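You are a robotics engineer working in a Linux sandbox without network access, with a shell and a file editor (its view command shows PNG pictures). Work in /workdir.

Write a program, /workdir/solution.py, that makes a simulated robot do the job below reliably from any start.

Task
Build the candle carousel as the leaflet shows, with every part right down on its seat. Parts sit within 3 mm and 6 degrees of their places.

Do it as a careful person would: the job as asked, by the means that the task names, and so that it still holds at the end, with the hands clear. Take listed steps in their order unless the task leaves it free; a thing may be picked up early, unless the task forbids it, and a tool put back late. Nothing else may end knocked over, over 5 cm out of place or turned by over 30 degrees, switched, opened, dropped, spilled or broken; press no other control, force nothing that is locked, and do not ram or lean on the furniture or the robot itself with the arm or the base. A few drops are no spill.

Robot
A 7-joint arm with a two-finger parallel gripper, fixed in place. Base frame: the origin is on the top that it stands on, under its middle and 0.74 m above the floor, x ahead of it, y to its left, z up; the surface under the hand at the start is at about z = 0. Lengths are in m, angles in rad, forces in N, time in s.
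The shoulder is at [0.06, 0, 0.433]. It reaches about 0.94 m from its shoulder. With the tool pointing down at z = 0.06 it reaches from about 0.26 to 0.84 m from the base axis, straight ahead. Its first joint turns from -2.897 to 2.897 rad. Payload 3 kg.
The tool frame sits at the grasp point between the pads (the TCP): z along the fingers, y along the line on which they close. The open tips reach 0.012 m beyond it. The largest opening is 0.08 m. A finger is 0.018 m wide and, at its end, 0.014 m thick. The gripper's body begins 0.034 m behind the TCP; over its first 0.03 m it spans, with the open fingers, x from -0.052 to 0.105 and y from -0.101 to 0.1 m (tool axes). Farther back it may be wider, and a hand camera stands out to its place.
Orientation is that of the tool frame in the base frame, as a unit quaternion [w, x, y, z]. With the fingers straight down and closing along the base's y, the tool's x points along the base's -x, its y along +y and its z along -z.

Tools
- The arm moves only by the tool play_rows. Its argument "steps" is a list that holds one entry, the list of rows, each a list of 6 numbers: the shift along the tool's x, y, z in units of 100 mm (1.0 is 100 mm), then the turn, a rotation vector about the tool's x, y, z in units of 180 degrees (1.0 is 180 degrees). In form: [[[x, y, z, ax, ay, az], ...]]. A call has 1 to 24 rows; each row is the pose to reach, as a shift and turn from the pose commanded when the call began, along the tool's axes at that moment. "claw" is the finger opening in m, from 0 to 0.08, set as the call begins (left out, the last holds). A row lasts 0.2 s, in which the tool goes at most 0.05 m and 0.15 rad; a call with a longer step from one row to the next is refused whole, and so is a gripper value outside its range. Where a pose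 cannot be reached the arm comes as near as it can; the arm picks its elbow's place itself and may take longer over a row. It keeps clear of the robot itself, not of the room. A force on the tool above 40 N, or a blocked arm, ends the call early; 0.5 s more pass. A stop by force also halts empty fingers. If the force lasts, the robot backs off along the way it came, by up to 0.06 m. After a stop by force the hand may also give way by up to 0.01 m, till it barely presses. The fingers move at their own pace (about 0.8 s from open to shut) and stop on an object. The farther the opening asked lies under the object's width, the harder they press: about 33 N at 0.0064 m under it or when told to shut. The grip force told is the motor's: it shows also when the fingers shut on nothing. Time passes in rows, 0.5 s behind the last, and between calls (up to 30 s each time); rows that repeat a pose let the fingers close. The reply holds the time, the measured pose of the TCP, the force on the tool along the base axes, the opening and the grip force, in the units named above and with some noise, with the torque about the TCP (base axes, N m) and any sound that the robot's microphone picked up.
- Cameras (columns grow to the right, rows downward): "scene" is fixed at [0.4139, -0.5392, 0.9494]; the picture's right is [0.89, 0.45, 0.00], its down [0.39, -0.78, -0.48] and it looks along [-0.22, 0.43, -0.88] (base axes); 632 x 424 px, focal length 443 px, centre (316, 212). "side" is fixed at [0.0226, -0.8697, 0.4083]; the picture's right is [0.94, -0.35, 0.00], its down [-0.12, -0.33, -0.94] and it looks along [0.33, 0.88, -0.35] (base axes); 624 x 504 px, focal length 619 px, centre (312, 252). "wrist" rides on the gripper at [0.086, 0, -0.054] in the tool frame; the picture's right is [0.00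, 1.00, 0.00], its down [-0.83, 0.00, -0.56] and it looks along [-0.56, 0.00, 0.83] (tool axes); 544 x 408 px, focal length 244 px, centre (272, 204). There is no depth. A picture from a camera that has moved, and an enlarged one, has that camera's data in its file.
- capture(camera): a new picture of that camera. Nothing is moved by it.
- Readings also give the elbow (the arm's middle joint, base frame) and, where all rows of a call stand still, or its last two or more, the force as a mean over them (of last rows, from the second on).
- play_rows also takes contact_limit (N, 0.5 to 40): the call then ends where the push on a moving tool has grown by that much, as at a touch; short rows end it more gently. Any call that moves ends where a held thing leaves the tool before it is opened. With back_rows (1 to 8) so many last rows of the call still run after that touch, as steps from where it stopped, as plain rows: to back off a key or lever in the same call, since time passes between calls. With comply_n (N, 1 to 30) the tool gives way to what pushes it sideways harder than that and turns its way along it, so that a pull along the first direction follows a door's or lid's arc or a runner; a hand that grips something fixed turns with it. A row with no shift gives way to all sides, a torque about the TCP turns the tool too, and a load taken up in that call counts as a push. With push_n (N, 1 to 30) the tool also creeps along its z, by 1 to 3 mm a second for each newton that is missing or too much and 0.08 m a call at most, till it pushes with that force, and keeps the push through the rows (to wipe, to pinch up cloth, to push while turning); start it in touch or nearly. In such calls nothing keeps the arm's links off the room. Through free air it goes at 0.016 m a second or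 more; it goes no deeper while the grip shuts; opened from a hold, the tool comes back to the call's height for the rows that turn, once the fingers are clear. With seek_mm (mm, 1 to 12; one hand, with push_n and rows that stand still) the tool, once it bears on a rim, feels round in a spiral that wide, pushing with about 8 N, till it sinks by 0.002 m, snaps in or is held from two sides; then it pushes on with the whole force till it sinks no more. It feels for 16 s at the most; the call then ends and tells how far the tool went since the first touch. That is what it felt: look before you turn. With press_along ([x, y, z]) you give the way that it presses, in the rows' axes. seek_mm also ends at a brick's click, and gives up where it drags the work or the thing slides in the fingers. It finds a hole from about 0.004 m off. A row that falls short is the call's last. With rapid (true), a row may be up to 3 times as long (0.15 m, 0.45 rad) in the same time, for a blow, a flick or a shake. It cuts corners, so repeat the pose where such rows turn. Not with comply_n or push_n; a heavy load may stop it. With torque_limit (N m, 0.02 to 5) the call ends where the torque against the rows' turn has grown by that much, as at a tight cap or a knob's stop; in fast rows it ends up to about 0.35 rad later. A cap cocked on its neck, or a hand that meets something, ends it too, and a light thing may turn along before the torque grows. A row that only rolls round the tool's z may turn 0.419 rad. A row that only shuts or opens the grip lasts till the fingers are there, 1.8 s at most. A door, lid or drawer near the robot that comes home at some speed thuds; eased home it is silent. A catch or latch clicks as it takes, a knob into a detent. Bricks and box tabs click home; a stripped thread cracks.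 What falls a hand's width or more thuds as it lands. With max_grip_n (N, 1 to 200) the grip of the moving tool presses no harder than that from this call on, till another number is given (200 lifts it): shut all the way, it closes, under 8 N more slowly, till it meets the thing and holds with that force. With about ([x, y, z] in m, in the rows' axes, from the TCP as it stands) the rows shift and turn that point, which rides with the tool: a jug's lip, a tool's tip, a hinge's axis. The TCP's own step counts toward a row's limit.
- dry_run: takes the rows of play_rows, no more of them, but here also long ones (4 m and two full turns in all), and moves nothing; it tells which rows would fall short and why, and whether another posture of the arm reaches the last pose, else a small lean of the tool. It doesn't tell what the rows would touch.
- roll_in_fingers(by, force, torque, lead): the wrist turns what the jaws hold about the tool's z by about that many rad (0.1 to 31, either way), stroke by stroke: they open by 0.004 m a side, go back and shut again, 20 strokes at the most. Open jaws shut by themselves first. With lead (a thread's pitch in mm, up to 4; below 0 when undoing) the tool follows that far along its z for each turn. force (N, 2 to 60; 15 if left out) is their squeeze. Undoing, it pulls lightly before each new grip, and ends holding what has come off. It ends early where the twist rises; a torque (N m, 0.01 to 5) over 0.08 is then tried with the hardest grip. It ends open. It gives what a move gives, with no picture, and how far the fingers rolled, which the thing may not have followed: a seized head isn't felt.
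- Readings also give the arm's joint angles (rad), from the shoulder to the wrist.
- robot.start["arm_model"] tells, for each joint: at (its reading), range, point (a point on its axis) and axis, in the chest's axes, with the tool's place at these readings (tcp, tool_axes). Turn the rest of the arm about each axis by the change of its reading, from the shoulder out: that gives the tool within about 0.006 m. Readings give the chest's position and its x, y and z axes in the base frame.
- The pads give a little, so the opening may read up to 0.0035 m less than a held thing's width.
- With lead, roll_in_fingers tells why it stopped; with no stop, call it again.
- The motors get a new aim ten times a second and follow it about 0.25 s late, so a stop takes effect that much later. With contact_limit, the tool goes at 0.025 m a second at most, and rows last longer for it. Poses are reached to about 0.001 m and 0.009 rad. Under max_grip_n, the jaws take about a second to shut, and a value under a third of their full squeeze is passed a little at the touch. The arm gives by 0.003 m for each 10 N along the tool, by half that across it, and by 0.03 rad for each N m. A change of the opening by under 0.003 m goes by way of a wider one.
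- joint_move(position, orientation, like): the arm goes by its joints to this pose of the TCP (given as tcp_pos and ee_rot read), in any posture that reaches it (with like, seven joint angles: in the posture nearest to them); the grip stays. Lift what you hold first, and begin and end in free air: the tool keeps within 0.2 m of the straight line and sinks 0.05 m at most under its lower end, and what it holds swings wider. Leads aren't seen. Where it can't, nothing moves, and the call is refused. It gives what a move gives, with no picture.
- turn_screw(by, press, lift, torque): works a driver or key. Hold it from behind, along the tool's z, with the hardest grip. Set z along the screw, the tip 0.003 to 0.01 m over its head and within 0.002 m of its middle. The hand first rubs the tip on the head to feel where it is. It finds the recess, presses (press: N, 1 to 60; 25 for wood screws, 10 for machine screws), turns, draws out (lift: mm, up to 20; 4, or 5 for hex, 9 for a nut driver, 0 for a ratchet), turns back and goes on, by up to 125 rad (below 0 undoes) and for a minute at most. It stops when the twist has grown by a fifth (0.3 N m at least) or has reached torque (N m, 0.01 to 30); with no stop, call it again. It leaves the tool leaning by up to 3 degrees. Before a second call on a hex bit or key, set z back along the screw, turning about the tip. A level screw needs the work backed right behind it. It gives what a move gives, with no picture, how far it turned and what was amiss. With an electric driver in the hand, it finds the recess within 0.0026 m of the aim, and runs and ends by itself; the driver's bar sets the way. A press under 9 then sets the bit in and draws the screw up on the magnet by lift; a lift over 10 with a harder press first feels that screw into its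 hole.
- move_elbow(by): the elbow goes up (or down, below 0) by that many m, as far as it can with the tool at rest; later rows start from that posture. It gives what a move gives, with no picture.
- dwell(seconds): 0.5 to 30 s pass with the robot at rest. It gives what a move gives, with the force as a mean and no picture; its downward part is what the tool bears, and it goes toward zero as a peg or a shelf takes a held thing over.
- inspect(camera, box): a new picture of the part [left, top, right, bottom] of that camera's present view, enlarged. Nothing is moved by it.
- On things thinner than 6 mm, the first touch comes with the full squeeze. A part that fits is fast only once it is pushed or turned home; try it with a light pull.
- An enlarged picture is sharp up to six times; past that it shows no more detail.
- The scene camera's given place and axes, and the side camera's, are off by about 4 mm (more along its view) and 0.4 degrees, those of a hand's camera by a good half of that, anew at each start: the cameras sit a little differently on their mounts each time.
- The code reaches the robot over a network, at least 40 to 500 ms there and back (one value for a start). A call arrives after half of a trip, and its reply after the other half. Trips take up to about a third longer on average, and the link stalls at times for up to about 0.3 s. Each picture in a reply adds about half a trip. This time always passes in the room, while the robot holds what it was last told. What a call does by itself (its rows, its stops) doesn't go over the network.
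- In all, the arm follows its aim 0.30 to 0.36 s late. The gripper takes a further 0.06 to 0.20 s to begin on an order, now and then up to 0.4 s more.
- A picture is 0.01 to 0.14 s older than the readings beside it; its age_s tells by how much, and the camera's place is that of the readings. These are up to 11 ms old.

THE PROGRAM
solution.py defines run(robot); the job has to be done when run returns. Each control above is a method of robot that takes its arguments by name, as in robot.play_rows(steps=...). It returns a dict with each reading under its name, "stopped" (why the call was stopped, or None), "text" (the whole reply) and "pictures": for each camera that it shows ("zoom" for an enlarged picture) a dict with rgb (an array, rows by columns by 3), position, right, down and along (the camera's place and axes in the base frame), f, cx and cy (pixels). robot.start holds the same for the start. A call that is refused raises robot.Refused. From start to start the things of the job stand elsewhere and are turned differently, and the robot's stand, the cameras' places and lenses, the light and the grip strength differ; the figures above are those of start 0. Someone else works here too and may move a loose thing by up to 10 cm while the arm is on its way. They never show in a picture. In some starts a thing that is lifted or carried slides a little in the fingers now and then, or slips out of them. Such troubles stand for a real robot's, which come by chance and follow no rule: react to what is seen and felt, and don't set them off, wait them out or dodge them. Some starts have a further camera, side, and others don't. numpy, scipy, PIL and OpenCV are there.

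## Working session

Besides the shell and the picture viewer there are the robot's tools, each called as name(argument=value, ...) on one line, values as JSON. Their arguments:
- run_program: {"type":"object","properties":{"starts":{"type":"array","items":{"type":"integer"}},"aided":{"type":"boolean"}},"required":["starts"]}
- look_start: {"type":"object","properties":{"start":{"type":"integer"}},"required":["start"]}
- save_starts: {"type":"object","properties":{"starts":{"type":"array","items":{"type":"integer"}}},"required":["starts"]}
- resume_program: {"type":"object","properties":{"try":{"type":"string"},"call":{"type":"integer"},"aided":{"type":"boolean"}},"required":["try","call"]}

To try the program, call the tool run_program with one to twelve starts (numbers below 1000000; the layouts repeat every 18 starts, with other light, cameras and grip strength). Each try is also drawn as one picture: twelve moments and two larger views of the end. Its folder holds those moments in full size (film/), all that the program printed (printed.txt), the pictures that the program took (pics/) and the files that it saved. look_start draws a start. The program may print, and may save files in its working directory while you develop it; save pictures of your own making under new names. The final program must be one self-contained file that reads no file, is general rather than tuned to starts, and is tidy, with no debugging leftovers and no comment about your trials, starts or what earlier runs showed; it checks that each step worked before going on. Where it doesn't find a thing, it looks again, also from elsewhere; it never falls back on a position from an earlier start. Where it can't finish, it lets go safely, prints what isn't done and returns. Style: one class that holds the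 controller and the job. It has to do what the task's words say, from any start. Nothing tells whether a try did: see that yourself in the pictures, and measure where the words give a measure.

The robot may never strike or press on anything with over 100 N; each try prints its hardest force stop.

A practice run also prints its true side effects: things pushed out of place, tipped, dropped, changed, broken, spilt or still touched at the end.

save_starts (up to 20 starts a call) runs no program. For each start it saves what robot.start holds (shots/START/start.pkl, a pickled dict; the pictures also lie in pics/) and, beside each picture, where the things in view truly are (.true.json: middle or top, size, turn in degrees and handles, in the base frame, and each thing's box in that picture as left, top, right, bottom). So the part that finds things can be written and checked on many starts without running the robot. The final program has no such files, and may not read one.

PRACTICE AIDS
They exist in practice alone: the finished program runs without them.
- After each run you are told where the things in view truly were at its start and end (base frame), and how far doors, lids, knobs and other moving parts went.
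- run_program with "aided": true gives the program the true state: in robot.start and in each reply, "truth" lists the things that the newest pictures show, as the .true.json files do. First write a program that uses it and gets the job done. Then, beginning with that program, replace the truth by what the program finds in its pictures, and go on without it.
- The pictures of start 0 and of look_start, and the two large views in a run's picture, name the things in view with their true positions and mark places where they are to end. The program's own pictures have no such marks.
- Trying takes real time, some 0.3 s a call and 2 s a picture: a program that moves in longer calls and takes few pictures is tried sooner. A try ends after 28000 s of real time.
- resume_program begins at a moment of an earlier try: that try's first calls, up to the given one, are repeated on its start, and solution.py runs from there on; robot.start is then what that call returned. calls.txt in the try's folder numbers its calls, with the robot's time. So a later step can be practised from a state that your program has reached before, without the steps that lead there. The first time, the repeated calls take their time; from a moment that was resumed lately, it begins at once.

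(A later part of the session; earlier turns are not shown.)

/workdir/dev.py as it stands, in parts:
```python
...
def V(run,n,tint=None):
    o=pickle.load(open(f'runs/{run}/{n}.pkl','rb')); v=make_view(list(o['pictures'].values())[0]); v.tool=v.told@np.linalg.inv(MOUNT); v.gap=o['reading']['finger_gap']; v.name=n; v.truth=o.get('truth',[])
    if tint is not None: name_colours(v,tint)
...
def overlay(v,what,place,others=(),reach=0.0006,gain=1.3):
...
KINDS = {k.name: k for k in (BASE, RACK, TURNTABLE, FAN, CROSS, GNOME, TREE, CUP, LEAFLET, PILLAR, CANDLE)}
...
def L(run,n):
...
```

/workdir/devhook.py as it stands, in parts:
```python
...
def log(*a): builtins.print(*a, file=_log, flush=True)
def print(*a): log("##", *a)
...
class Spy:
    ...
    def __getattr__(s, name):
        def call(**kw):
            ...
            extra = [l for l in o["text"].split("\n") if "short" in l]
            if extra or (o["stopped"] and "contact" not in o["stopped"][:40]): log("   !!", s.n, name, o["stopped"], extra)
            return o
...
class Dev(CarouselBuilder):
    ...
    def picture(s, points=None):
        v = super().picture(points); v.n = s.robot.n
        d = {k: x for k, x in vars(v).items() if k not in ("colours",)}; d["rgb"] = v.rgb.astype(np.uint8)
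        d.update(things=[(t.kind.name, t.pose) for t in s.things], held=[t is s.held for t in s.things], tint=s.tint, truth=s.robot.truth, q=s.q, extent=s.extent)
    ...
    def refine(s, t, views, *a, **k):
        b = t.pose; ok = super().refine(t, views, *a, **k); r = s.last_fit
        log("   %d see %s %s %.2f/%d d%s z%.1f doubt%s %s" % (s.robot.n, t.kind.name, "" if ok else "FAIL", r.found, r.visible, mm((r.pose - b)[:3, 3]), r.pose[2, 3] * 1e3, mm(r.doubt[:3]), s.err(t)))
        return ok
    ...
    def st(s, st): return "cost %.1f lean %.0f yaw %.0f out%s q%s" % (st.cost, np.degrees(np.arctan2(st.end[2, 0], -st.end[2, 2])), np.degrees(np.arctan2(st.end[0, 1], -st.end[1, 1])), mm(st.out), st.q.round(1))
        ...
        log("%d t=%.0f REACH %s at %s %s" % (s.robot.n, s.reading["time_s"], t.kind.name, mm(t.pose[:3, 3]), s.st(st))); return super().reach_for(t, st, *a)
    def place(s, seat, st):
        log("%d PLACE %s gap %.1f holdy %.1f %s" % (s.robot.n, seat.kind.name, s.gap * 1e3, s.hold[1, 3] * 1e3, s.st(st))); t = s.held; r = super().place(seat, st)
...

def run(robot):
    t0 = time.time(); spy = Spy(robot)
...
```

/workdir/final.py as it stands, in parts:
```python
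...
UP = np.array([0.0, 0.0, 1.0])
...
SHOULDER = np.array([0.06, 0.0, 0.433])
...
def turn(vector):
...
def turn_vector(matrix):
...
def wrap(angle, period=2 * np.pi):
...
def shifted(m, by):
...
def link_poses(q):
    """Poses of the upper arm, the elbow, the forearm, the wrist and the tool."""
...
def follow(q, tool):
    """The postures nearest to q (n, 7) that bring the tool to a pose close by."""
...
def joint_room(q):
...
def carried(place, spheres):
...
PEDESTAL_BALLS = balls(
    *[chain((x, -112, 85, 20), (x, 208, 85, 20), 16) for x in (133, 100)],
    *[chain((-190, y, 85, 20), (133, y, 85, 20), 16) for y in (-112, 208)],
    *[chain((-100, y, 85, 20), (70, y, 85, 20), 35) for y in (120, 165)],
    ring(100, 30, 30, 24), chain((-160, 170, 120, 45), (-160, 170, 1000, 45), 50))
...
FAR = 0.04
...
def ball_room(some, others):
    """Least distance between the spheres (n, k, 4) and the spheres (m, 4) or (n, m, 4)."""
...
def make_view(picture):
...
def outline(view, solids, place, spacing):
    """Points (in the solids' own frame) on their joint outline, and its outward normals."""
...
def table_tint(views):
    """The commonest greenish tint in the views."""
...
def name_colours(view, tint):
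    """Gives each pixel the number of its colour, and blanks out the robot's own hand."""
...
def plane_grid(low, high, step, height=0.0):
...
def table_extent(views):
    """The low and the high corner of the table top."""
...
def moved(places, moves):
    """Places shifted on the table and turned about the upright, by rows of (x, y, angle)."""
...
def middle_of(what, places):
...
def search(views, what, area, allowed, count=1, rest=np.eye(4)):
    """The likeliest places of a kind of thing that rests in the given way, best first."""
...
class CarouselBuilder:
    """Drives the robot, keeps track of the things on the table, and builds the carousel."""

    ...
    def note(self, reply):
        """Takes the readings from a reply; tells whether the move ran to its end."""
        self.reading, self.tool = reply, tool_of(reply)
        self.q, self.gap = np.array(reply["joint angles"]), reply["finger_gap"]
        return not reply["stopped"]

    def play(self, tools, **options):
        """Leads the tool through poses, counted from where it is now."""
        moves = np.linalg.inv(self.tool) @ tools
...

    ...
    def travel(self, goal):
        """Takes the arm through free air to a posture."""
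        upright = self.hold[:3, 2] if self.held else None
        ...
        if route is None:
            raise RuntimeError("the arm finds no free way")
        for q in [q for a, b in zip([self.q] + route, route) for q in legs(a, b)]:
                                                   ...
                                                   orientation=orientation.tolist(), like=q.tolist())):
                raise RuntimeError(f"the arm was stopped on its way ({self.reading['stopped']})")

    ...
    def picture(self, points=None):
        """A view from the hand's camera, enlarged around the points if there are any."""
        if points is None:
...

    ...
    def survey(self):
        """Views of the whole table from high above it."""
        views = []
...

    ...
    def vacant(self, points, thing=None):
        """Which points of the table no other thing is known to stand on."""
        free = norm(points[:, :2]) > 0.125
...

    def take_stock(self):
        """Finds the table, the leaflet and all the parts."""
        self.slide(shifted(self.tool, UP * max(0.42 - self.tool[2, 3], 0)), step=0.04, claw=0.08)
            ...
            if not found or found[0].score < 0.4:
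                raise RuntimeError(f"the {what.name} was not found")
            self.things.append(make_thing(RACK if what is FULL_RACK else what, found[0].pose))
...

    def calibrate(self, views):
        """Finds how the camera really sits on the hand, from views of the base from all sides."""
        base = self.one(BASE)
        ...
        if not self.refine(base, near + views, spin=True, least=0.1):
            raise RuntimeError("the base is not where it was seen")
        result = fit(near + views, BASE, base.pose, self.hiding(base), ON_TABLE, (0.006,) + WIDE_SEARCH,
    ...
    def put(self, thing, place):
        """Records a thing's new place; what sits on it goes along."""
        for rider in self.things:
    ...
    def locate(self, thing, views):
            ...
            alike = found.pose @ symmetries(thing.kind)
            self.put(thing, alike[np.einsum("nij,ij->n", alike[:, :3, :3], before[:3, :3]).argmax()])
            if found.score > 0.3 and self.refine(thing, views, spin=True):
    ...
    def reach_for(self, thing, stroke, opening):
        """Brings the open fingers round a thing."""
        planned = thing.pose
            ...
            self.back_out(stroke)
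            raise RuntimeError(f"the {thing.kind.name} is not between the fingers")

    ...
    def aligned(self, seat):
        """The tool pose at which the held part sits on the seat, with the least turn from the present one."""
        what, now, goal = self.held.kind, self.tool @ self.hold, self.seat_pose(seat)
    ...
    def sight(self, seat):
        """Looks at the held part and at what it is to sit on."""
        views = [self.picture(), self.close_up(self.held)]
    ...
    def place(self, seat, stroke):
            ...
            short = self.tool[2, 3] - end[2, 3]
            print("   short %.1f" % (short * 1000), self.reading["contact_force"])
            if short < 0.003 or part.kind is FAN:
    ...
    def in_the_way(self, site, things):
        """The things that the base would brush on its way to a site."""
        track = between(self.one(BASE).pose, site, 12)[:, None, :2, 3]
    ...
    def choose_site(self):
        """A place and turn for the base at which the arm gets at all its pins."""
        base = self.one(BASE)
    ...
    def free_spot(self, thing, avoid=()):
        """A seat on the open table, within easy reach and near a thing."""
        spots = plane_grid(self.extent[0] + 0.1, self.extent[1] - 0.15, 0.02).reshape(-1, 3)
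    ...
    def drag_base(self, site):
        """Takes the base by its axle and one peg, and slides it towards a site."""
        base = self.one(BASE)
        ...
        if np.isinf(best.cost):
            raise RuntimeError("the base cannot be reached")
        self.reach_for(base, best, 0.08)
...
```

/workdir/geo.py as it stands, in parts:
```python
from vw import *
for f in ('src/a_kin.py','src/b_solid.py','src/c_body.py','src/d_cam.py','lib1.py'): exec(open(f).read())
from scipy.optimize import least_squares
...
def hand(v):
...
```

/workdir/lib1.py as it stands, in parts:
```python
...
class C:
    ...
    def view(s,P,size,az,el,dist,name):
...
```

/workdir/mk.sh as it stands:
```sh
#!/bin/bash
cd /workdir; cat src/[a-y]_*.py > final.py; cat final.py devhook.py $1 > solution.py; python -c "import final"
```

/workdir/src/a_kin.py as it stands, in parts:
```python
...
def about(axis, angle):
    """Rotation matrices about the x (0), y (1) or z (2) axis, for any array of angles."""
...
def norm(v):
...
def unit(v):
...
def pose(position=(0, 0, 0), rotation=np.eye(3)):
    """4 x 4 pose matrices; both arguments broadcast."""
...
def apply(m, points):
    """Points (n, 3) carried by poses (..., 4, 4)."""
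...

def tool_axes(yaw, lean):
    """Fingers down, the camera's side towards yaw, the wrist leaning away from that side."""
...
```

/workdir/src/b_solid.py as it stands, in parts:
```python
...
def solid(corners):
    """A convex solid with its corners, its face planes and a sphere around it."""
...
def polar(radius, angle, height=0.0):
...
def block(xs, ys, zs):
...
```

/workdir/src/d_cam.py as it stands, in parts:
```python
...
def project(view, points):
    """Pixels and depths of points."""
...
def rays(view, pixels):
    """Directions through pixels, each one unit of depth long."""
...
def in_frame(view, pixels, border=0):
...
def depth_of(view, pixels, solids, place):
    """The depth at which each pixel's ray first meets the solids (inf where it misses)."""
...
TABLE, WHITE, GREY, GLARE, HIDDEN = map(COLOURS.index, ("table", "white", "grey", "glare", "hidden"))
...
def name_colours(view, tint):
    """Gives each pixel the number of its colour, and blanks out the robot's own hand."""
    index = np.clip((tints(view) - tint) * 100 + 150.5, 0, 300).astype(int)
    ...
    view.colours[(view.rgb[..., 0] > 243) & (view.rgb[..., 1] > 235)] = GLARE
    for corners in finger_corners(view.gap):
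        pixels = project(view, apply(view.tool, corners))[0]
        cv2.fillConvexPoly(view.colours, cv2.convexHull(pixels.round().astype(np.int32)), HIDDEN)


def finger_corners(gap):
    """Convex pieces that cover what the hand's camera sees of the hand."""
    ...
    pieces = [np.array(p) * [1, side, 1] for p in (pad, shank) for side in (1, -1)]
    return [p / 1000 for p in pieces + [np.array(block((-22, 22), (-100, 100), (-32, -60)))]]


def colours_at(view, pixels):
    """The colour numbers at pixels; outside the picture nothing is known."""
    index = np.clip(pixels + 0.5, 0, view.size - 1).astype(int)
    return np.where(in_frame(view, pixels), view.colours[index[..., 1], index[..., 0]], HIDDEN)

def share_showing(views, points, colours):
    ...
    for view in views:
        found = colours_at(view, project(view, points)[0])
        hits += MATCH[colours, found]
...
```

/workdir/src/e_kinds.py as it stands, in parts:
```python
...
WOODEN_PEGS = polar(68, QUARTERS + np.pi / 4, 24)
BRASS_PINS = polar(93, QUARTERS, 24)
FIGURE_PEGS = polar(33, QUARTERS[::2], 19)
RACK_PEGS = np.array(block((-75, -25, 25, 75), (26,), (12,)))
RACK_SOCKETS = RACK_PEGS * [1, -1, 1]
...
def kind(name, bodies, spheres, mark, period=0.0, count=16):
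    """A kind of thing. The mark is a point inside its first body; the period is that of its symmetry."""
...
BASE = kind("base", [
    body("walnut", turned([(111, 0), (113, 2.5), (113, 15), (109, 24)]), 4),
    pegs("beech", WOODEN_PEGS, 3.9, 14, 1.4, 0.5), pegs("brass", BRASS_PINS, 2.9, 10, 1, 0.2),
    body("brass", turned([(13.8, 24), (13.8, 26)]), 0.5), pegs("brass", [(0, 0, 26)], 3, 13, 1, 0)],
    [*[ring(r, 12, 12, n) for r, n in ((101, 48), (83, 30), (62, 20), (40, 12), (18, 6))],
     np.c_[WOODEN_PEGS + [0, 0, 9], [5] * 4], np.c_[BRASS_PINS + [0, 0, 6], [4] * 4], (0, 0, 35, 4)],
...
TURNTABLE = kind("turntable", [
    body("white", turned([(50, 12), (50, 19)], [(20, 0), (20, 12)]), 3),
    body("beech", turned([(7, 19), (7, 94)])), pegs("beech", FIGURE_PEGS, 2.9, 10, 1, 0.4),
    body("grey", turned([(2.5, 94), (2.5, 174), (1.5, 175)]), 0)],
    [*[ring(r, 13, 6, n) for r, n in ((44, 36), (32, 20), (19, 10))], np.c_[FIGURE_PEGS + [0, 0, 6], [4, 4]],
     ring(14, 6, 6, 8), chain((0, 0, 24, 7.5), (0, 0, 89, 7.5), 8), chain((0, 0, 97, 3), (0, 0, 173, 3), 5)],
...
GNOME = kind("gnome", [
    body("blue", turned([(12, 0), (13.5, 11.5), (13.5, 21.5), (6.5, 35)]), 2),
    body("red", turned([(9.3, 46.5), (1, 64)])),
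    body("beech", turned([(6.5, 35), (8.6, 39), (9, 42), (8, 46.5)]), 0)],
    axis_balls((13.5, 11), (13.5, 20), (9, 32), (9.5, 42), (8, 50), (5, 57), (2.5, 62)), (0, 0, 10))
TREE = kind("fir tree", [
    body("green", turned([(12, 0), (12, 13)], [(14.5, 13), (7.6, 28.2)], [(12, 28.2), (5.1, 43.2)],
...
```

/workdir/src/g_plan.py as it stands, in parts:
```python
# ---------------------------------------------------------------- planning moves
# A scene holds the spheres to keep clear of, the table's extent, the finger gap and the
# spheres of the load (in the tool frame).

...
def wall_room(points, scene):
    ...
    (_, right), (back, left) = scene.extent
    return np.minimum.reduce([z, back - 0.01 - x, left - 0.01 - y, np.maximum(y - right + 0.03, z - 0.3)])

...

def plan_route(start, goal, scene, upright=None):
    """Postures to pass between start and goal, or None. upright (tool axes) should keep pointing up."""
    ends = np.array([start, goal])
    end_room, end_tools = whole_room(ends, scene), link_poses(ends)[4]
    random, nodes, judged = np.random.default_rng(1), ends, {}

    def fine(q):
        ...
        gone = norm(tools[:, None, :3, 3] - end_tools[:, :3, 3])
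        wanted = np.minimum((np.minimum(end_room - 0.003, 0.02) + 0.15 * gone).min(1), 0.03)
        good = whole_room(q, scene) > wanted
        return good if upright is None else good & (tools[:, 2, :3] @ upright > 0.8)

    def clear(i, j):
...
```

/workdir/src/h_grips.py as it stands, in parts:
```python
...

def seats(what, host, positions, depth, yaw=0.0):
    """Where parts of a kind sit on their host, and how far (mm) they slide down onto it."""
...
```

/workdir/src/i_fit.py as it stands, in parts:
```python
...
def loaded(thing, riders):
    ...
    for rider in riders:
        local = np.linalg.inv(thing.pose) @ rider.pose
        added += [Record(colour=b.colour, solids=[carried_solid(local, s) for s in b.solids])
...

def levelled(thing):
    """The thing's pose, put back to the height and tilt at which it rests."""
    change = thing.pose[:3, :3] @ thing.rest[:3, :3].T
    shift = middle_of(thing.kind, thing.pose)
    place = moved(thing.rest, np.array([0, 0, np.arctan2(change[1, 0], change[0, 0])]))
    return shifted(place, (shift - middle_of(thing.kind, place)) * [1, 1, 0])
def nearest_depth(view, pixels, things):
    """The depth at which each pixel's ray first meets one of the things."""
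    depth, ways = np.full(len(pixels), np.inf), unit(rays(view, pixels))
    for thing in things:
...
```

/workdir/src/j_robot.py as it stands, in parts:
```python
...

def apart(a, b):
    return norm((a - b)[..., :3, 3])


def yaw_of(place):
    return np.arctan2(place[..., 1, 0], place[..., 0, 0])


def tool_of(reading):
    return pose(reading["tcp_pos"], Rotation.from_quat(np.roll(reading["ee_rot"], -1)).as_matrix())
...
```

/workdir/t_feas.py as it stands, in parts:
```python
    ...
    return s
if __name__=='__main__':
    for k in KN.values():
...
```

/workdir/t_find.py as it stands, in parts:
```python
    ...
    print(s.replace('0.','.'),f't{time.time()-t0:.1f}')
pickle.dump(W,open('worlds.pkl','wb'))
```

```bash
cd /workdir && python - <<'EOF'
p='src/d_cam.py'; s=open(p).read()
s=s.replace('''    """Gives each pixel the number of its colour, and blanks out the robot's own hand."""''','''    """Gives each pixel the number of its colour, and marks where the robot's own hand is."""''')
s=s.replace('''    for corners in finger_corners(view.gap):
        pixels = project(view, apply(view.tool, corners))[0]
        cv2.fillConvexPoly(view.colours, cv2.convexHull(pixels.round().astype(np.int32)), HIDDEN)


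def finger_corners(gap):''','''    view.hand, view.past_hand = hand_solids(view.gap), view.colours.copy()
    for piece in view.hand:
        pixels = project(view, apply(view.tool, piece.corners))[0]
        cv2.fillConvexPoly(view.past_hand, cv2.convexHull(pixels.round().astype(np.int32)), HIDDEN)


def hand_solids(gap):''')
s=s.replace('''    return [p / 1000 for p in pieces + [np.array(block((-22, 22), (-100, 100), (-32, -60)))]]''','''    return [solid(p) for p in pieces + [block((-22, 22), (-100, 100), (-32, -60))]]''')
s=s.replace('''def colours_at(view, pixels):''','''def colours_at(view, pixels, past_hand=False):''')
s=s.replace('''    return np.where(in_frame(view, pixels), view.colours[index[..., 1], index[..., 0]], HIDDEN)''','''    colours = view.past_hand if past_hand else view.colours
    return np.where(in_frame(view, pixels), colours[index[..., 1], index[..., 0]], HIDDEN)''')
s=s.replace("found = colours_at(view, project(view, points)[0])","found = colours_at(view, project(view, points)[0], True)")
open(p,'w').write(s)
p='src/i_fit.py'; s=open(p).read()
s=s.replace('''    """The depth at which each pixel's ray first meets one of the things."""
    depth, ways = np.full(len(pixels), np.inf), unit(rays(view, pixels))''','''    """The depth at which each pixel's ray first meets the hand or one of the things."""
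    depth, ways = depth_of(view, pixels, view.hand, view.tool), unit(rays(view, pixels))''')
s=s.replace('''def levelled(thing):
    """The thing's pose, put back to the height and tilt at which it rests."""
''','''def settled(thing):
    """The thing's pose, put back on its seat, or to the height and tilt at which it rests."""
    if thing.host:
        seat = thing.host.pose @ thing.seat.local
        return seat @ pose(rotation=about(2, yaw_of(np.linalg.inv(seat) @ thing.pose)))
''')
s=s.replace("np.arctan2(change[1, 0], change[0, 0])","yaw_of(change)")
s=s.replace("local = np.linalg.inv(thing.pose) @ rider.pose","local = np.linalg.inv(thing.pose) @ settled(rider)")
open(p,'w').write(s)
p='src/a_kin.py'; s=open(p).read()
s=s.replace('''def tool_axes(''','''def apart(a, b):
    return norm((a - b)[..., :3, 3])


def yaw_of(m):
    return np.arctan2(m[..., 1, 0], m[..., 0, 0])


def tool_axes(''')
open(p,'w').write(s)
p='src/h_grips.py'; s=open(p).read()
i=s.index('def seats(')
s=s[:i]+'''def seats(what, host, positions, *depths, yaw=0.0):
    """Where parts of a kind sit on their host, and the heights (mm) over that at which they engage."""
    return [Record(kind=what, host=host, local=at_mm(p, yaw), depths=np.array(depths) / 1000) for p in positions]


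def leaflet_steps():
    return [seats(TURNTABLE, BASE, [(0, 0, 26)], 13),
            seats(GNOME, TURNTABLE, FIGURE_PEGS[:1], 10) + seats(TREE, TURNTABLE, FIGURE_PEGS[1:], 10),
            seats(PILLAR, BASE, WOODEN_PEGS, 14),
            seats(CROSS, BASE, [(0, 0, 139)], 62, 14, yaw=np.pi / 4),
            seats(CUP, BASE, BRASS_PINS, 10),
            seats(CANDLE, BASE, BRASS_PINS + [0, 0, 16], 14),
            seats(FAN, TURNTABLE, [(0, 0, 145)], 30)]
'''
open(p,'w').write(s)
EOF
cat > t_hold.py <<'EOF'
from dev import *
ims=[]
for a,b in ((53,54),(86,87),(89,90),(121,122),(143,144),(146,147),(164,165)):
    vs=[L(0,a),L(0,b)]; v=vs[1]; t=v.things[v.held.index(True)]; oth=[o for o in v.things if o is not t]
    x=min([x for x in v.truth if t.kind.name in x['name']],key=lambda x:norm(middle_of(t.kind,t.pose)-x['centre']))
    for slack,reach in ((1,(0.0015,0.0006)),(4,(0.004,0.0015,0.0006)),(10,(0.012,0.005,0.002,0.0006))):
        t0=time.time(); r=fit(vs,t.kind,t.pose,oth,np.array([0.0005,0.0008,0.0005,0.02,0.01,0.02])*slack,reach,v.tool)
        print(b,t.kind.name,slack,'%.2f/%d'%(r.found,r.visible),((middle_of(t.kind,r.pose)-x['centre'])*1e3).round(1),(r.doubt*1e3).round(1),np.degrees(r.pose[:2,2]).round(1),'%.2f'%(time.time()-t0))
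        if slack==1: ims.append(overlay(v,t.kind,r.pose,oth))
grid(ims[:6],3,'v/a.png')
EOF
python t_hold.py
```

```text
54 turntable 1 0.93/147 [1.8 0.1 1.6] [ 0.4  0.   0.2 13.5  1.2 12.2] [-0.2 -0. ] 0.04
54 turntable 4 0.98/140 [ 1.8  0.1 -0.3] [ 0.3  0.1  0.2 23.6  1.  21.3] [-0.   0.2] 0.06
54 turntable 10 0.85/152 [ 2.8  3.8 -0.3] [ 0.4  0.1  0.2 26.   1.3 23.5] [0.8 2.9] 0.09
87 gnome 1 1.00/383 [ 0.4 -0.8  0.3] [ 0.1  0.1  0.1 15.5  1.9 11. ] [0.  0.4] 0.04
87 gnome 4 0.78/389 [ 0.2 -0.5  4. ] [ 0.6  0.1  0.4 47.8  3.5 32.8] [-0.   0.5] 0.06
87 gnome 10 0.97/382 [ 0.4 -0.8  0.5] [ 0.3  0.2  0.2 47.7  2.1 33.4] [0.1 0.4] 0.09
90 gnome 1 0.62/378 [ 0.2 -0.3  3.9] [ 0.2  0.1  0.2 16.4  3.  12. ] [0.  0.3] 0.05
90 gnome 4 0.90/335 [ 0.7 -0.3  0.7] [ 0.2  0.2  0.1 47.2  2.7 33.4] [-0.6 -0.5] 0.07
90 gnome 10 0.70/339 [0.6 0.2 2.5] [ 0.8  0.3  0.5 88.1  5.8 61.2] [ 0.1 -2.5] 0.10
122 fir tree 1 0.98/451 [0.6 0.2 1.3] [ 0.2  0.1  0.1 11.5  8.1 16.4] [-0.  -0.1] 0.03
122 fir tree 4 0.98/444 [0.6 0.2 1.3] [ 0.2  0.1  0.2 42.6 13.2 60.2] [-0.1 -0.1] 0.04
122 fir tree 10 0.98/453 [0.6 0.1 1.3] [ 0.2  0.1  0.2 56.1 13.9 79. ] [-0.1 -0. ] 0.05
144 pillar 1 0.89/337 [ 1.2 -1.   1.1] [ 0.3  0.1  0.2 12.8  2.5 15.3] [ 0.3 -0.1] 0.02
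144 pillar 4 0.90/335 [ 0.9 -1.   2. ] [ 0.3  0.2  0.2 46.3  2.6 55.6] [ 0.1 -0.1] 0.04
144 pillar 10 0.92/333 [ 0.8 -1.1  2.4] [ 0.8  0.3  0.3 76.2  3.2 91.7] [ 0.1 -0.1] 0.05
147 pillar 1 0.98/337 [ 0.3 -1.   1.3] [ 0.3  0.1  0.2 12.8  2.4 15.2] [0.2 0.1] 0.02
147 pillar 4 0.98/341 [ 0.3 -1.   1.5] [ 0.3  0.2  0.2 45.7  2.7 54.7] [0.1 0.1] 0.04
147 pillar 10 0.98/336 [ 0.2 -1.1  1.7] [ 0.5  0.3  0.4 69.9  2.6 83.7] [0.1 0.1] 0.05
165 pillar 1 0.87/334 [ 1.3 -0.7 -0.1] [ 0.3  0.1  0.2 12.9  2.5 15.3] [0.6 0.2] 0.02
165 pillar 4 0.92/333 [ 1.1 -1.   1.5] [ 0.3  0.2  0.2 46.7  2.4 55.3] [ 0.5 -0. ] 0.04
165 pillar 10 0.93/333 [ 1.1 -1.   1.6] [ 0.3  0.3  0.2 83.9  2.4 99.4] [ 0.4 -0. ] 0.05
```

View /workdir/v/a.png

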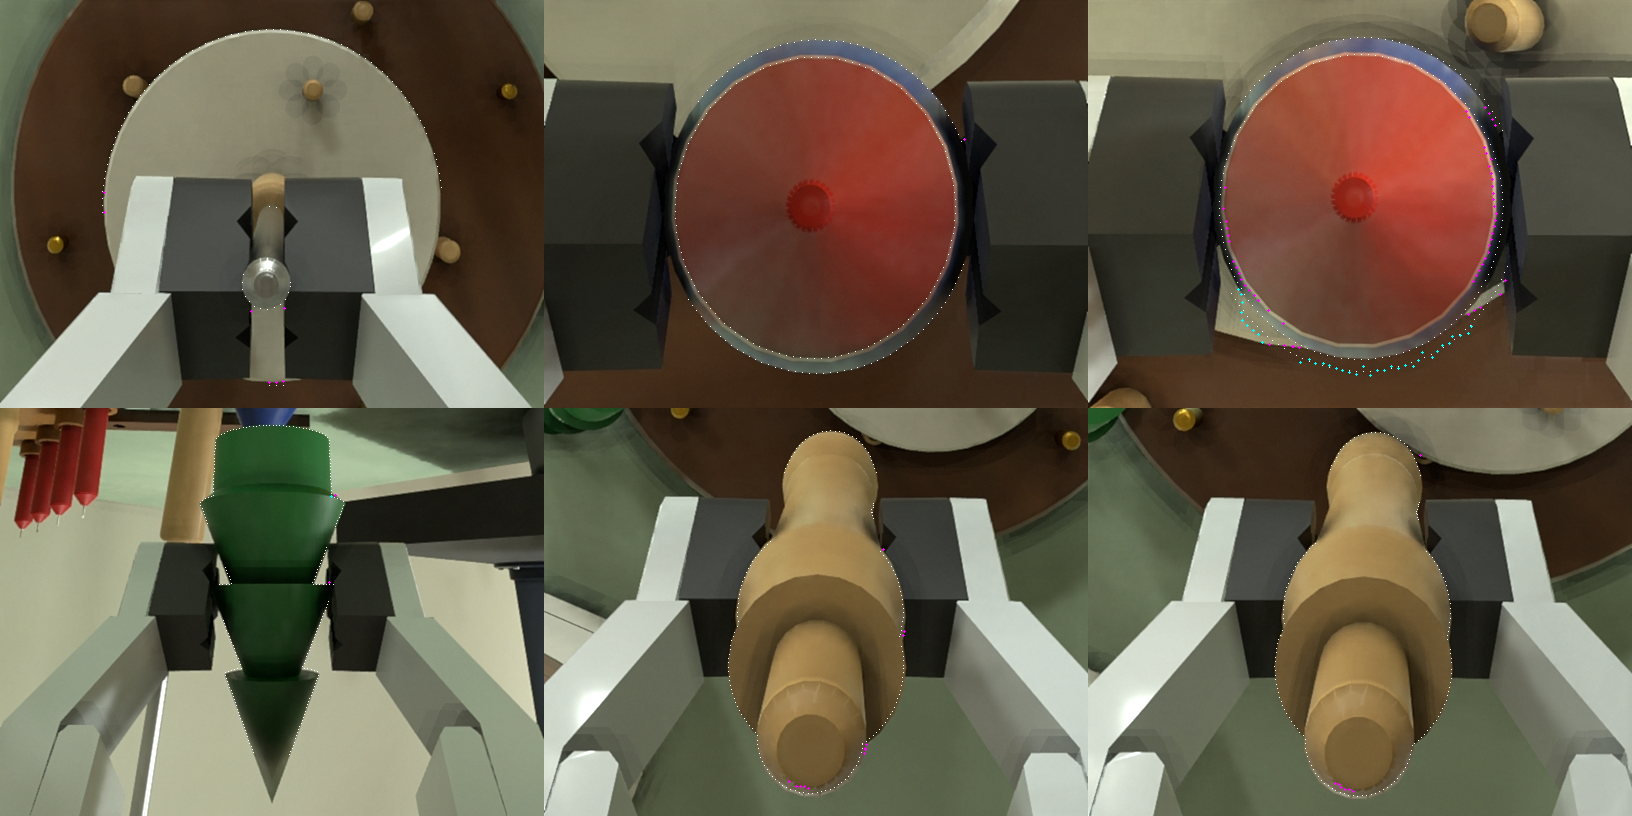

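```bash
cd /workdir && cp src/j_robot.py old_j1.py && cat > src/j_robot.py <<'EOF'


# ---------------------------------------------------------------- the job

# How far a thing may be expected to be shifted and turned from where it is thought to be.
ON_TABLE = np.array([0.01, 0.01, 0.001, 0.004, 0.004, 0.2])
ON_SEAT = np.array([0.001, 0.001, 0.002, 0.015, 0.015, 0.2])
IN_HAND = np.array([0.0005, 0.0008, 0.0005, 0.02, 0.01, 0.02])
WIDE_SEARCH = (0.006, 0.002, 0.0006)
NARROW_SEARCH = (0.002, 0.0006)
HOVER = 0.005
NUDGES = np.vstack([np.zeros((2, 3)), polar(0.002, np.array([0, 2, 4, 1, 3, 5]) * np.pi / 3)])
TRIES = 7


def tool_of(reading):
    return pose(reading["tcp_pos"], Rotation.from_quat(np.roll(reading["ee_rot"], -1)).as_matrix())


class CarouselBuilder:
    """Drives the robot, keeps track of the things on the table, and builds the carousel."""

    def __init__(self, robot):
        self.robot = robot
        self.things = []
        self.held = self.hold = None
        self.note(robot.start)
        self.camera = make_view(robot.start["pictures"]["wrist"])
        self.mount = np.linalg.inv(self.tool) @ self.camera.told
        self.camera_fix = np.eye(4)
        self.tint = None
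        self.extent = np.array([[-2.0, -2.0], [2.0, 2.0]])
        self.steps = leaflet_steps()

    # ------------------------------------------------------------ moving

    def note(self, reply):
        """Takes the readings from a reply; tells whether the move ran to its end."""
        self.reading, self.tool = reply, tool_of(reply)
        self.q, self.gap = np.array(reply["joint angles"]), reply["finger_gap"]
        if self.held:
            self.held.pose = self.tool @ self.hold
            if self.gap < 0.002:
                part, self.held = self.held, None
                self.miss(part, "has slipped out of the fingers")
        return not reply["stopped"]

    def play(self, tools, **options):
        """Leads the tool through poses, counted from where it is now."""
        moves = np.linalg.inv(self.tool) @ tools
        rows = np.c_[moves[:, :3, 3] * 10, turn_vector(moves[:, :3, :3]) / np.pi]
        return self.note(self.robot.play_rows(steps=[rows.tolist()], **options))

    def slide(self, *targets, step=0.012, **options):
        """Moves the tool along straight lines; tells whether it got there."""
        tools = [self.tool]
        for target in targets:
            angle = norm(turn_vector(tools[-1][:3, :3].T @ target[:3, :3]))
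            count = int(max(apart(tools[-1], target) / step, angle / 0.07)) + 1
            tools += list(between(tools[-1], target, 1 + min(count, 24 // len(targets)))[1:])
        return self.play(np.array(tools[1:]), **options) and apart(self.tool, targets[-1]) < 0.003

    def set_fingers(self, opening):
        self.play(self.tool[None], claw=float(min(opening, 0.08)))

    def back_out(self, stroke):
        self.slide(shifted(self.tool, stroke.rise * UP), shifted(self.tool, stroke.out), step=0.008)

    def scene(self, gap=None, without=(), also=()):
        spheres = [carried(t.pose, t.kind.balls) for t in self.others(*without) + list(also)]
        load = carried(self.hold, self.held.kind.balls) if self.held else np.zeros((0, 4))
        return Record(balls=np.vstack([PEDESTAL_BALLS, *spheres]), extent=self.extent, load=load,
                      gap=min(self.gap if gap is None else gap, 0.08), floor=0.0)

    def travel(self, goal):
        """Takes the arm through free air to a posture."""
        route = plan_route(self.q, goal, self.scene(), self.hold[:3, 2] if self.held else None)
        if route is None:
            raise RuntimeError("the arm finds no free way")
        for q in [q for a, b in zip([self.q] + route, route) for q in legs(a, b)]:
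            tool = link_poses(q)[4]
            orientation = np.roll(Rotation.from_matrix(tool[:3, :3]).as_quat(), 1)
            if not self.note(self.robot.joint_move(position=tool[:3, 3].tolist(),
                                                   orientation=orientation.tolist(), like=q.tolist())):
                raise RuntimeError(f"the arm was stopped on its way ({self.reading['stopped']})")

    # ------------------------------------------------------------ keeping track

    def one(self, what):
        return next(t for t in self.things if t.kind is what)

    def others(self, *left_out):
        return [t for t in self.things if t is not self.held and all(t is not o for o in left_out)]

    def riders(self, thing):
        return [t for t in self.things if t.host is thing]

    def hiding(self, thing):
        """The things that may stand between the camera and a thing."""
        return [t for t in self.things if t is not thing and t.host is not thing and not t.lost]

    def put(self, thing, place):
        """Records a thing's new place; what sits on it goes along."""
        for rider in self.riders(thing):
            self.put(rider, place @ np.linalg.inv(thing.pose) @ rider.pose)
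        thing.pose = place

    def miss(self, thing, why):
        thing.lost = True
        raise RuntimeError(f"the {thing.kind.name} {why}")

    def vacant(self, points, thing=None):
        """Which points of the table no other thing is known to stand on."""
        free = norm(points[:, :2]) > 0.125
        for other in (t for t in self.others(thing) if not t.host and not t.lost):
            if other.kind is LEAFLET:
                local = apply(np.linalg.inv(other.pose), points)
                free &= (local[:, 0] < 0) | (abs(local[:, 1]) > 0.2)
            else:
                spheres = carried(other.pose, other.kind.balls) * [1, 1, 0, 1]
                free &= ball_room(np.c_[points * [1, 1, 0], np.full(len(points), 0.005)][:, None], spheres) > 0
        return free

    # ------------------------------------------------------------ looking

    def picture(self, points=None):
        """A view from the hand's camera, enlarged around the points if there are any."""
        if points is None:
            view = make_view(self.robot.capture(camera="wrist")["pictures"]["wrist"])
        else:
            self.camera.pose, size = self.tool @ self.mount @ self.camera_fix, self.camera.size
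            pixels = np.clip(project(self.camera, points)[0], 0, size)
            box = size * np.clip(((np.ptp(pixels, axis=0) + 24) / size).max(), 1 / 6, 0.98)
            corner = np.clip((pixels.min(0) + pixels.max(0) - box) / 2, 0, size - box)
            reply = self.robot.inspect(camera="wrist", box=np.r_[corner, corner + box].tolist())
            view = make_view(reply["pictures"]["zoom"])
        view.pose, view.gap = view.told @ self.camera_fix, self.gap
        view.tool = self.tool = view.told @ np.linalg.inv(self.mount)
        if self.tint is not None:
            name_colours(view, self.tint)
        if self.held:
            self.held.pose = self.tool @ self.hold
        return view

    def look_at(self, thing):
        """A wide view and a close-up of a thing, from where the hand is."""
        return [self.picture(), self.picture(apply(thing.pose, thing.kind.hull.corners))]

    def survey(self):
        """Views of the whole table from high above it."""
        views = []
        for radius, lean, angles in ((0.36, 0.4, (15, 90, 60, 30, 0, -30, -60, -90)), (0.5, 0.2, (-50, 20, 55))):
            for angle in np.radians(angles):
                tool = pose(SHOULDER * [1, 1, 0] + polar(radius, angle, 0.42), tool_axes(angle + np.pi, lean))
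                cost, q = plan_postures(tool[None], self.scene())
                if np.isfinite(cost):
                    self.travel(q)
                    views.append(self.picture())
        return views

    def look_around(self, point, distance):
        """Views of a point from four sides."""
        yaws, leans, ranges = np.array(block(np.arange(-8, 8) * np.pi / 8, np.arange(-0.5, 1.01, 0.25),
                                             distance * np.array([1, 1.3]))).T
        axes = tool_axes(np.arctan2(*(SHOULDER - point)[1::-1]) + yaws, leans)
        sight = unit(self.mount[:3, 2] - 0.15 * self.mount[:3, 1])
        tools = pose(point - axes @ self.mount[:3, 3] - ranges[:, None] * (axes @ sight), axes)
        cost, views = ranges / distance + tightness(tool_room(tools, self.scene()), 0.02, FAR), []
        for yaw, lean in ((0, 0.9), (-1.5, 0.5), (np.pi, 0), (1.5, 0.5)):
            unlike = 2 * wrap(yaws - yaw) ** 2 + 4 * (leans - lean) ** 2
            chosen = choose(stroke_options(tools[None], 0, 0, self.scene(), cost + unlike))
            if chosen:
                self.travel(chosen[1][0].q)
                views.append(self.picture())
        return views

    def refine(self, thing, views, least=0.55):
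        """Corrects the place of a resting thing from its outline.

        Tells whether it was seen there, or gives None if too little of that place is in sight.
        """
        what, others = loaded(thing, self.riders(thing)), self.hiding(thing)
        play = (ON_SEAT if thing.host else ON_TABLE).copy()
        if not what.period and abs(thing.pose[2, 2]) > 0.99:
            play[5] = 1e-5
        fits = [fit(views, what, settled(thing), others, play, reaches) for reaches in (NARROW_SEARCH, WIDE_SEARCH)]
        result = max(fits, key=lambda f: f.found)
        if thing.kind in (BASE, TURNTABLE):
            spin = about(2, peg_turn(views, thing.kind, result.pose, others + self.riders(thing)))
            result = fit(views, what, result.pose @ pose(rotation=spin), others, play, NARROW_SEARCH)
        self.last_fit = result
        if result.visible < 30:
            return None
        if result.found > least:
            self.put(thing, result.pose)
        return bool(result.found > least)

    def locate(self, thing, views):
        """Measures the place of a resting thing, and first that of what it sits on."""
        if thing.host and self.refine(thing.host, views, least=0.4) is False:
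            self.miss(thing.host, "is not where it was")
        if not self.refine(thing, views):
            self.miss(thing, "is not seen at its place")

    def check_neighbours(self, view, *known):
        """Makes sure that no loose thing near the hand has been moved."""
        for thing in self.others(self.one(LEAFLET), *known):
            if not thing.host and apart(thing.pose, self.tool) < 0.35:
                result = fit([view], loaded(thing, self.riders(thing)), thing.pose, self.hiding(thing),
                             ON_TABLE, WIDE_SEARCH)
                if result.visible > 40 and result.found < 0.3:
                    self.miss(thing, "is not where it was")

    def check_hold(self, views):
        """Measures how the held part sits in the fingers; it may have slid in them."""
        fits = [fit(views, self.held.kind, self.held.pose, self.hiding(self.held), IN_HAND * slack, reaches, self.tool)
                for slack, reaches in ((1, NARROW_SEARCH), (4, (0.004,) + NARROW_SEARCH), (10, (0.012,) + WIDE_SEARCH))]
        result = fits[np.argmax([f.found - 0.02 * rank for rank, f in enumerate(fits)])]
        self.last_fit = result
        if result.found < 0.5:
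            raise RuntimeError(f"the {self.held.kind.name} is not seen clearly in the fingers")
        self.held.pose, self.hold = result.pose, np.linalg.inv(self.tool) @ result.pose

    def take_stock(self):
        """Finds the table, the leaflet and all the parts."""
        self.things = []
        self.slide(shifted(self.tool, UP * max(0.42 - self.tool[2, 3], 0)), step=0.04, claw=0.08)
        views = self.survey()
        self.tint = table_tint(views)
        for view in views:
            name_colours(view, self.tint)
        self.extent = table_extent(views)
        for what in (LEAFLET, BASE, FULL_RACK, FAN, TURNTABLE, CROSS, GNOME, TREE, CUP, CUP, CUP, CUP):
            found = search(views, what, self.extent, self.vacant)
            if not found or found[0].score < 0.4:
                raise RuntimeError(f"the {what.name} was not found")
            self.things.append(make_thing(RACK if what is FULL_RACK else what, found[0].pose))
        rack = self.one(RACK)
        for seat in seats(PILLAR, RACK, RACK_PEGS, 12) + seats(CANDLE, RACK, RACK_SOCKETS, 10):
            self.things.append(make_thing(seat.kind, rack.pose @ seat.local))
            self.things[-1].host, self.things[-1].seat = rack, seat
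        self.calibrate(views)
        for thing in self.others(self.one(LEAFLET)):
            if not thing.host:
                self.refine(thing, views)

    def calibrate(self, views):
        """Finds how the camera really sits on the hand, from views of the base from all sides."""
        base = self.one(BASE)
        near = self.look_around(middle_of(BASE, base.pose), 0.22)
        self.refine(base, near + views, least=0.1)
        result = fit(near + views, BASE, base.pose, self.hiding(base), ON_TABLE, (0.006,) + WIDE_SEARCH,
                     camera_play=np.repeat([0.003, 0.006], 3))
        if result.found < 0.7:
            raise RuntimeError("the views of the base do not agree")
        self.camera_fix = self.camera_fix @ result.camera
        self.put(base, result.pose)

    def recognise(self, thing, views, area):
        """Looks for a thing anywhere in an area of the views; tells whether it is there."""
        before = Record(**vars(thing))
        what = loaded(thing, self.riders(thing))
        for found in search(views, what, area, lambda points: self.vacant(points, thing)):
            alike = found.pose @ symmetries(what)
            self.put(thing, alike[np.einsum("nij,ij->n", alike[:, :3, :3], before.pose[:3, :3]).argmax()])
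            thing.host, thing.seat, thing.rest = None, None, thing.pose
            if found.score > 0.35 and self.refine(thing, views):
                return True
        self.put(thing, before.pose)
        thing.host, thing.seat, thing.rest = before.host, before.seat, before.rest
        return False

    def find_again(self, thing):
        """Looks for a lost thing around its last place, then all over the table."""
        middle = middle_of(thing.kind, settled(thing))
        views = self.look_around(middle, 0.32)
        nearby = np.clip(middle[:2] + [[-0.16], [0.16]], *self.extent)
        if not (self.refine(thing, views, least=0.65) or self.recognise(thing, views, nearby)
                or self.recognise(thing, views + self.survey(), self.extent)):
            raise RuntimeError(f"the {thing.kind.name} is nowhere to be seen")
        thing.lost = False

    # ------------------------------------------------------------ picking and placing

    def reach_for(self, thing, stroke, opening):
        """Brings the open fingers round a thing."""
        grip = np.linalg.inv(thing.pose) @ stroke.end
        self.set_fingers(opening)
        self.travel(stroke.q)
        views = self.look_at(thing)
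        self.locate(thing, views)
        self.check_neighbours(views[0], thing, thing.host)
        end = thing.pose @ grip
        if apart(end, stroke.end) > 0.008 or norm(turn_vector(end[:3, :3].T @ stroke.end[:3, :3])) > 0.15:
            raise RuntimeError(f"the {thing.kind.name} stands otherwise than was planned for")
        if not self.slide(shifted(end, stroke.out), shifted(end, stroke.rise * UP), end, contact_limit=5):
            self.slide(shifted(end, stroke.out))
            self.miss(thing, "was not reached")
        if self.refine(thing, [self.picture()], least=0.4) is False or apart(thing.pose @ grip, end) > 0.004:
            self.back_out(stroke)
            self.miss(thing, "is not between the fingers")

    def pick(self, part, stroke, width):
        self.reach_for(part, stroke, width + 0.014)
        self.set_fingers(0)
        if abs(self.gap + 0.001 - width) > 0.003:
            self.set_fingers(width + 0.014)
            self.back_out(stroke)
            self.miss(part, "was not caught by the fingers")
        self.held, self.hold = part, np.linalg.inv(self.tool) @ part.pose
        part.host = part.seat = None
        self.back_out(stroke)

    def seat_pose(self, seat):
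        return self.one(seat.host).pose @ seat.local if seat.host else seat.local

    def seat_options(self, seat, grips, scene):
        away = 0.02 if seat.depths[0] > 0.02 else 0.045
        return stroke_options(self.seat_pose(seat) @ grips, seat.depths[0] + HOVER, away, scene)

    def fetch(self, part, seat):
        """Picks a part up with a grip that suits the seat too; tells whether there is such a grip."""
        what, widest = part.kind, part.kind.widths.max()
        grips = symmetries(what) @ what.grips[:, None]
        lift = 0.008 + (part.seat.depths[0] if part.seat else 0.01)
        chosen = choose(
            stroke_options(part.pose @ grips, lift, 0.04, self.scene(widest + 0.014, [part]), what.grip_costs[:, None]),
            self.seat_options(seat, grips, self.scene(widest + 0.009, [part])))
        if chosen:
            self.pick(part, chosen[1][0], what.widths[chosen[0]])
        return bool(chosen)

    def aligned(self, seat):
        """The tool pose at which the held part sits on the seat, with the least turn from the present one."""
        what, goal = self.held.kind, self.seat_pose(seat)
        offset = yaw_of(np.linalg.inv(goal) @ self.held.pose)
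        if what.period and seat.host:
            offset -= wrap(offset, what.period)
        return goal @ pose(rotation=about(2, offset)) @ np.linalg.inv(self.hold)

    def sight(self, seat):
        """Looks at the held part and at what it is to sit on."""
        views = self.look_at(self.held)
        self.check_hold(views)
        if seat.host:
            self.locate(self.one(seat.host), views)
        return views[0]

    def engage(self, seat, top, bottom):
        """Slides the held part from one height over its seat down to another; tells whether it went."""
        for nudge in NUDGES:
            self.slide(shifted(self.aligned(seat), (top + HOVER) * UP), contact_limit=5)
            self.sight(seat)
            end = shifted(self.aligned(seat), nudge)
            goal = shifted(end, (bottom - 0.004) * UP)
            self.slide(shifted(end, (top + 0.003) * UP), goal, step=0.003, contact_limit=6)
            print("   short %.1f" % ((self.tool - end)[2, 3] * 1000), self.reading["contact_force"])
            if bottom + 0.001 < (self.tool - end)[2, 3] < top - 0.003:
                self.slide(goal, step=0.002, contact_limit=14)
                print("   short %.1f" % ((self.tool - end)[2, 3] * 1000), self.reading["contact_force"])
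            if (self.tool - end)[2, 3] < bottom + 0.003 or (seat.kind is FAN and (self.tool - end)[2, 3] < top - 0.005):
                return True
        return False

    def place(self, seat):
        """Sets the held part right down on a seat, lets go, and sees that it sits there."""
        part, grips = self.held, symmetries(self.held.kind) @ np.linalg.inv(self.hold)
        chosen = choose(self.seat_options(seat, grips[None], self.scene(self.gap + 0.01)))
        if not chosen:
            raise RuntimeError(f"the {part.kind.name} cannot be set down as it is held")
        stroke = chosen[1][0]
        self.last_stroke = stroke
        self.travel(stroke.q)
        self.check_neighbours(self.sight(seat), self.one(BASE))
        try:
            bottoms = [*(seat.depths[1:] + HOVER + 0.004), 0]
            if not all(self.engage(seat, top, bottom) for top, bottom in zip(seat.depths, bottoms)):
                raise RuntimeError(f"the {part.kind.name} does not go down on its seat")
            self.held = None
            self.set_fingers(self.gap + 0.01)
        finally:
            down = (stroke.end - self.tool)[2, 3] * UP
            self.slide(shifted(self.tool, down + stroke.rise * UP), shifted(self.tool, down + stroke.out), step=0.008)
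        if seat.host:
            part.host, part.seat = self.one(seat.host), seat
        part.rest = np.eye(4)
        part.pose = settled(part)
        self.locate(part, self.look_at(part))

    def free_spot(self, thing, avoid=()):
        """A seat on the open table, within easy reach and near a thing."""
        spots = plane_grid(self.extent[0] + 0.1, self.extent[1] - 0.15, 0.02).reshape(-1, 3)
        spots = spots[(abs(norm((spots - SHOULDER)[:, :2]) - 0.43) < 0.13) & self.vacant(spots, thing)]
        size = norm(thing.kind.hull.corners[:, :2]).max()
        room = ball_room(np.c_[spots, np.full(len(spots), size)][:, None], self.scene(None, [thing], avoid).balls)
        cost = tightness(room, 0.01, 0.1) + 2 * norm(spots - thing.pose[:3, 3])
        return seats(thing.kind, None, [spots[cost.argmin()] * 1000], 2)[0]

    def set_aside(self, part, avoid=()):
        spot = self.free_spot(part, avoid)
        if not self.held and not self.fetch(part, spot):
            raise RuntimeError(f"the fingers cannot get at the {part.kind.name}")
        self.place(spot)

    # ------------------------------------------------------------ siting the base

    def site_cost(self, site, staying):
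        """How hard it would be to fit the cups with the base at a site."""
        standing = [make_thing(BASE, site)] + [make_thing(s.kind, site @ s.local)
                                               for step in self.steps[:4] for s in step if s.host is BASE]
        scene = self.scene(0.029, self.others(*staying), standing)
        total = 0.0
        for seat in self.steps[4]:
            ends = site @ seat.local @ symmetries(CUP) @ CUP.grips[:, None]
            chosen = choose(stroke_options(ends, 0.015, 0.045, scene, CUP.grip_costs[:, None]))
            if chosen is None:
                return np.inf
            total += chosen[1][0].cost + CUP.grip_costs[chosen[0]]
        return total

    def in_the_way(self, site, things):
        """The things that the base would brush on its way to a site."""
        track = between(self.one(BASE).pose, site, 12)[:, None, :2, 3]
        hit = []
        for thing in things:
            spheres = carried(thing.pose, thing.kind.balls)
            room = (norm(spheres[:, :2] - track) - spheres[:, 3]).min(1) - 0.113
            if room.min() < min(0.014, room[0] - 0.001):
                hit.append(thing)
        return hit

    def choose_site(self):
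        """A place and turn for the base at which the arm gets at all its pins."""
        base = self.one(BASE)
        small = [t for t in self.things if t.kind in (CUP, GNOME, TREE)]
        bulky, staying = self.others(base, *small), [t for t in self.things if t.kind in (LEAFLET, RACK, CANDLE, FAN)]
        middle = base.pose[:2, 3]
        spots = plane_grid(middle - 0.2, middle + 0.21, 0.02).reshape(-1, 3)
        spots = np.array([p for p in spots if not self.in_the_way(pose(p), bulky)])
        outward = (spots - SHOULDER)[:, :2]
        room = ball_room(np.c_[spots, np.full(len(spots), 0.113)][:, None],
                         np.vstack([carried(t.pose, t.kind.balls) for t in staying]))
        effort = 2 * norm(spots[:, :2] - middle) + [0.4 * len(self.in_the_way(pose(p), small)) for p in spots]
        guess = effort + 40 * np.maximum(0.33 - norm(outward), 0) + 40 * np.maximum(0.04 - room, 0)
        best = Record(cost=np.inf, site=base.pose)
        for rank, i in enumerate(np.argsort(guess)[:30]):
            if best.cost < 0.25 * rank + 1:
                break
            for offset in (0, -0.25, 0.25):
                site = pose(spots[i], about(2, np.arctan2(*outward[i, ::-1]) + np.pi / 4 + offset))
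                cost = effort[i] + self.site_cost(site, staying)
                if cost < best.cost:
                    best = Record(cost=cost, site=site)
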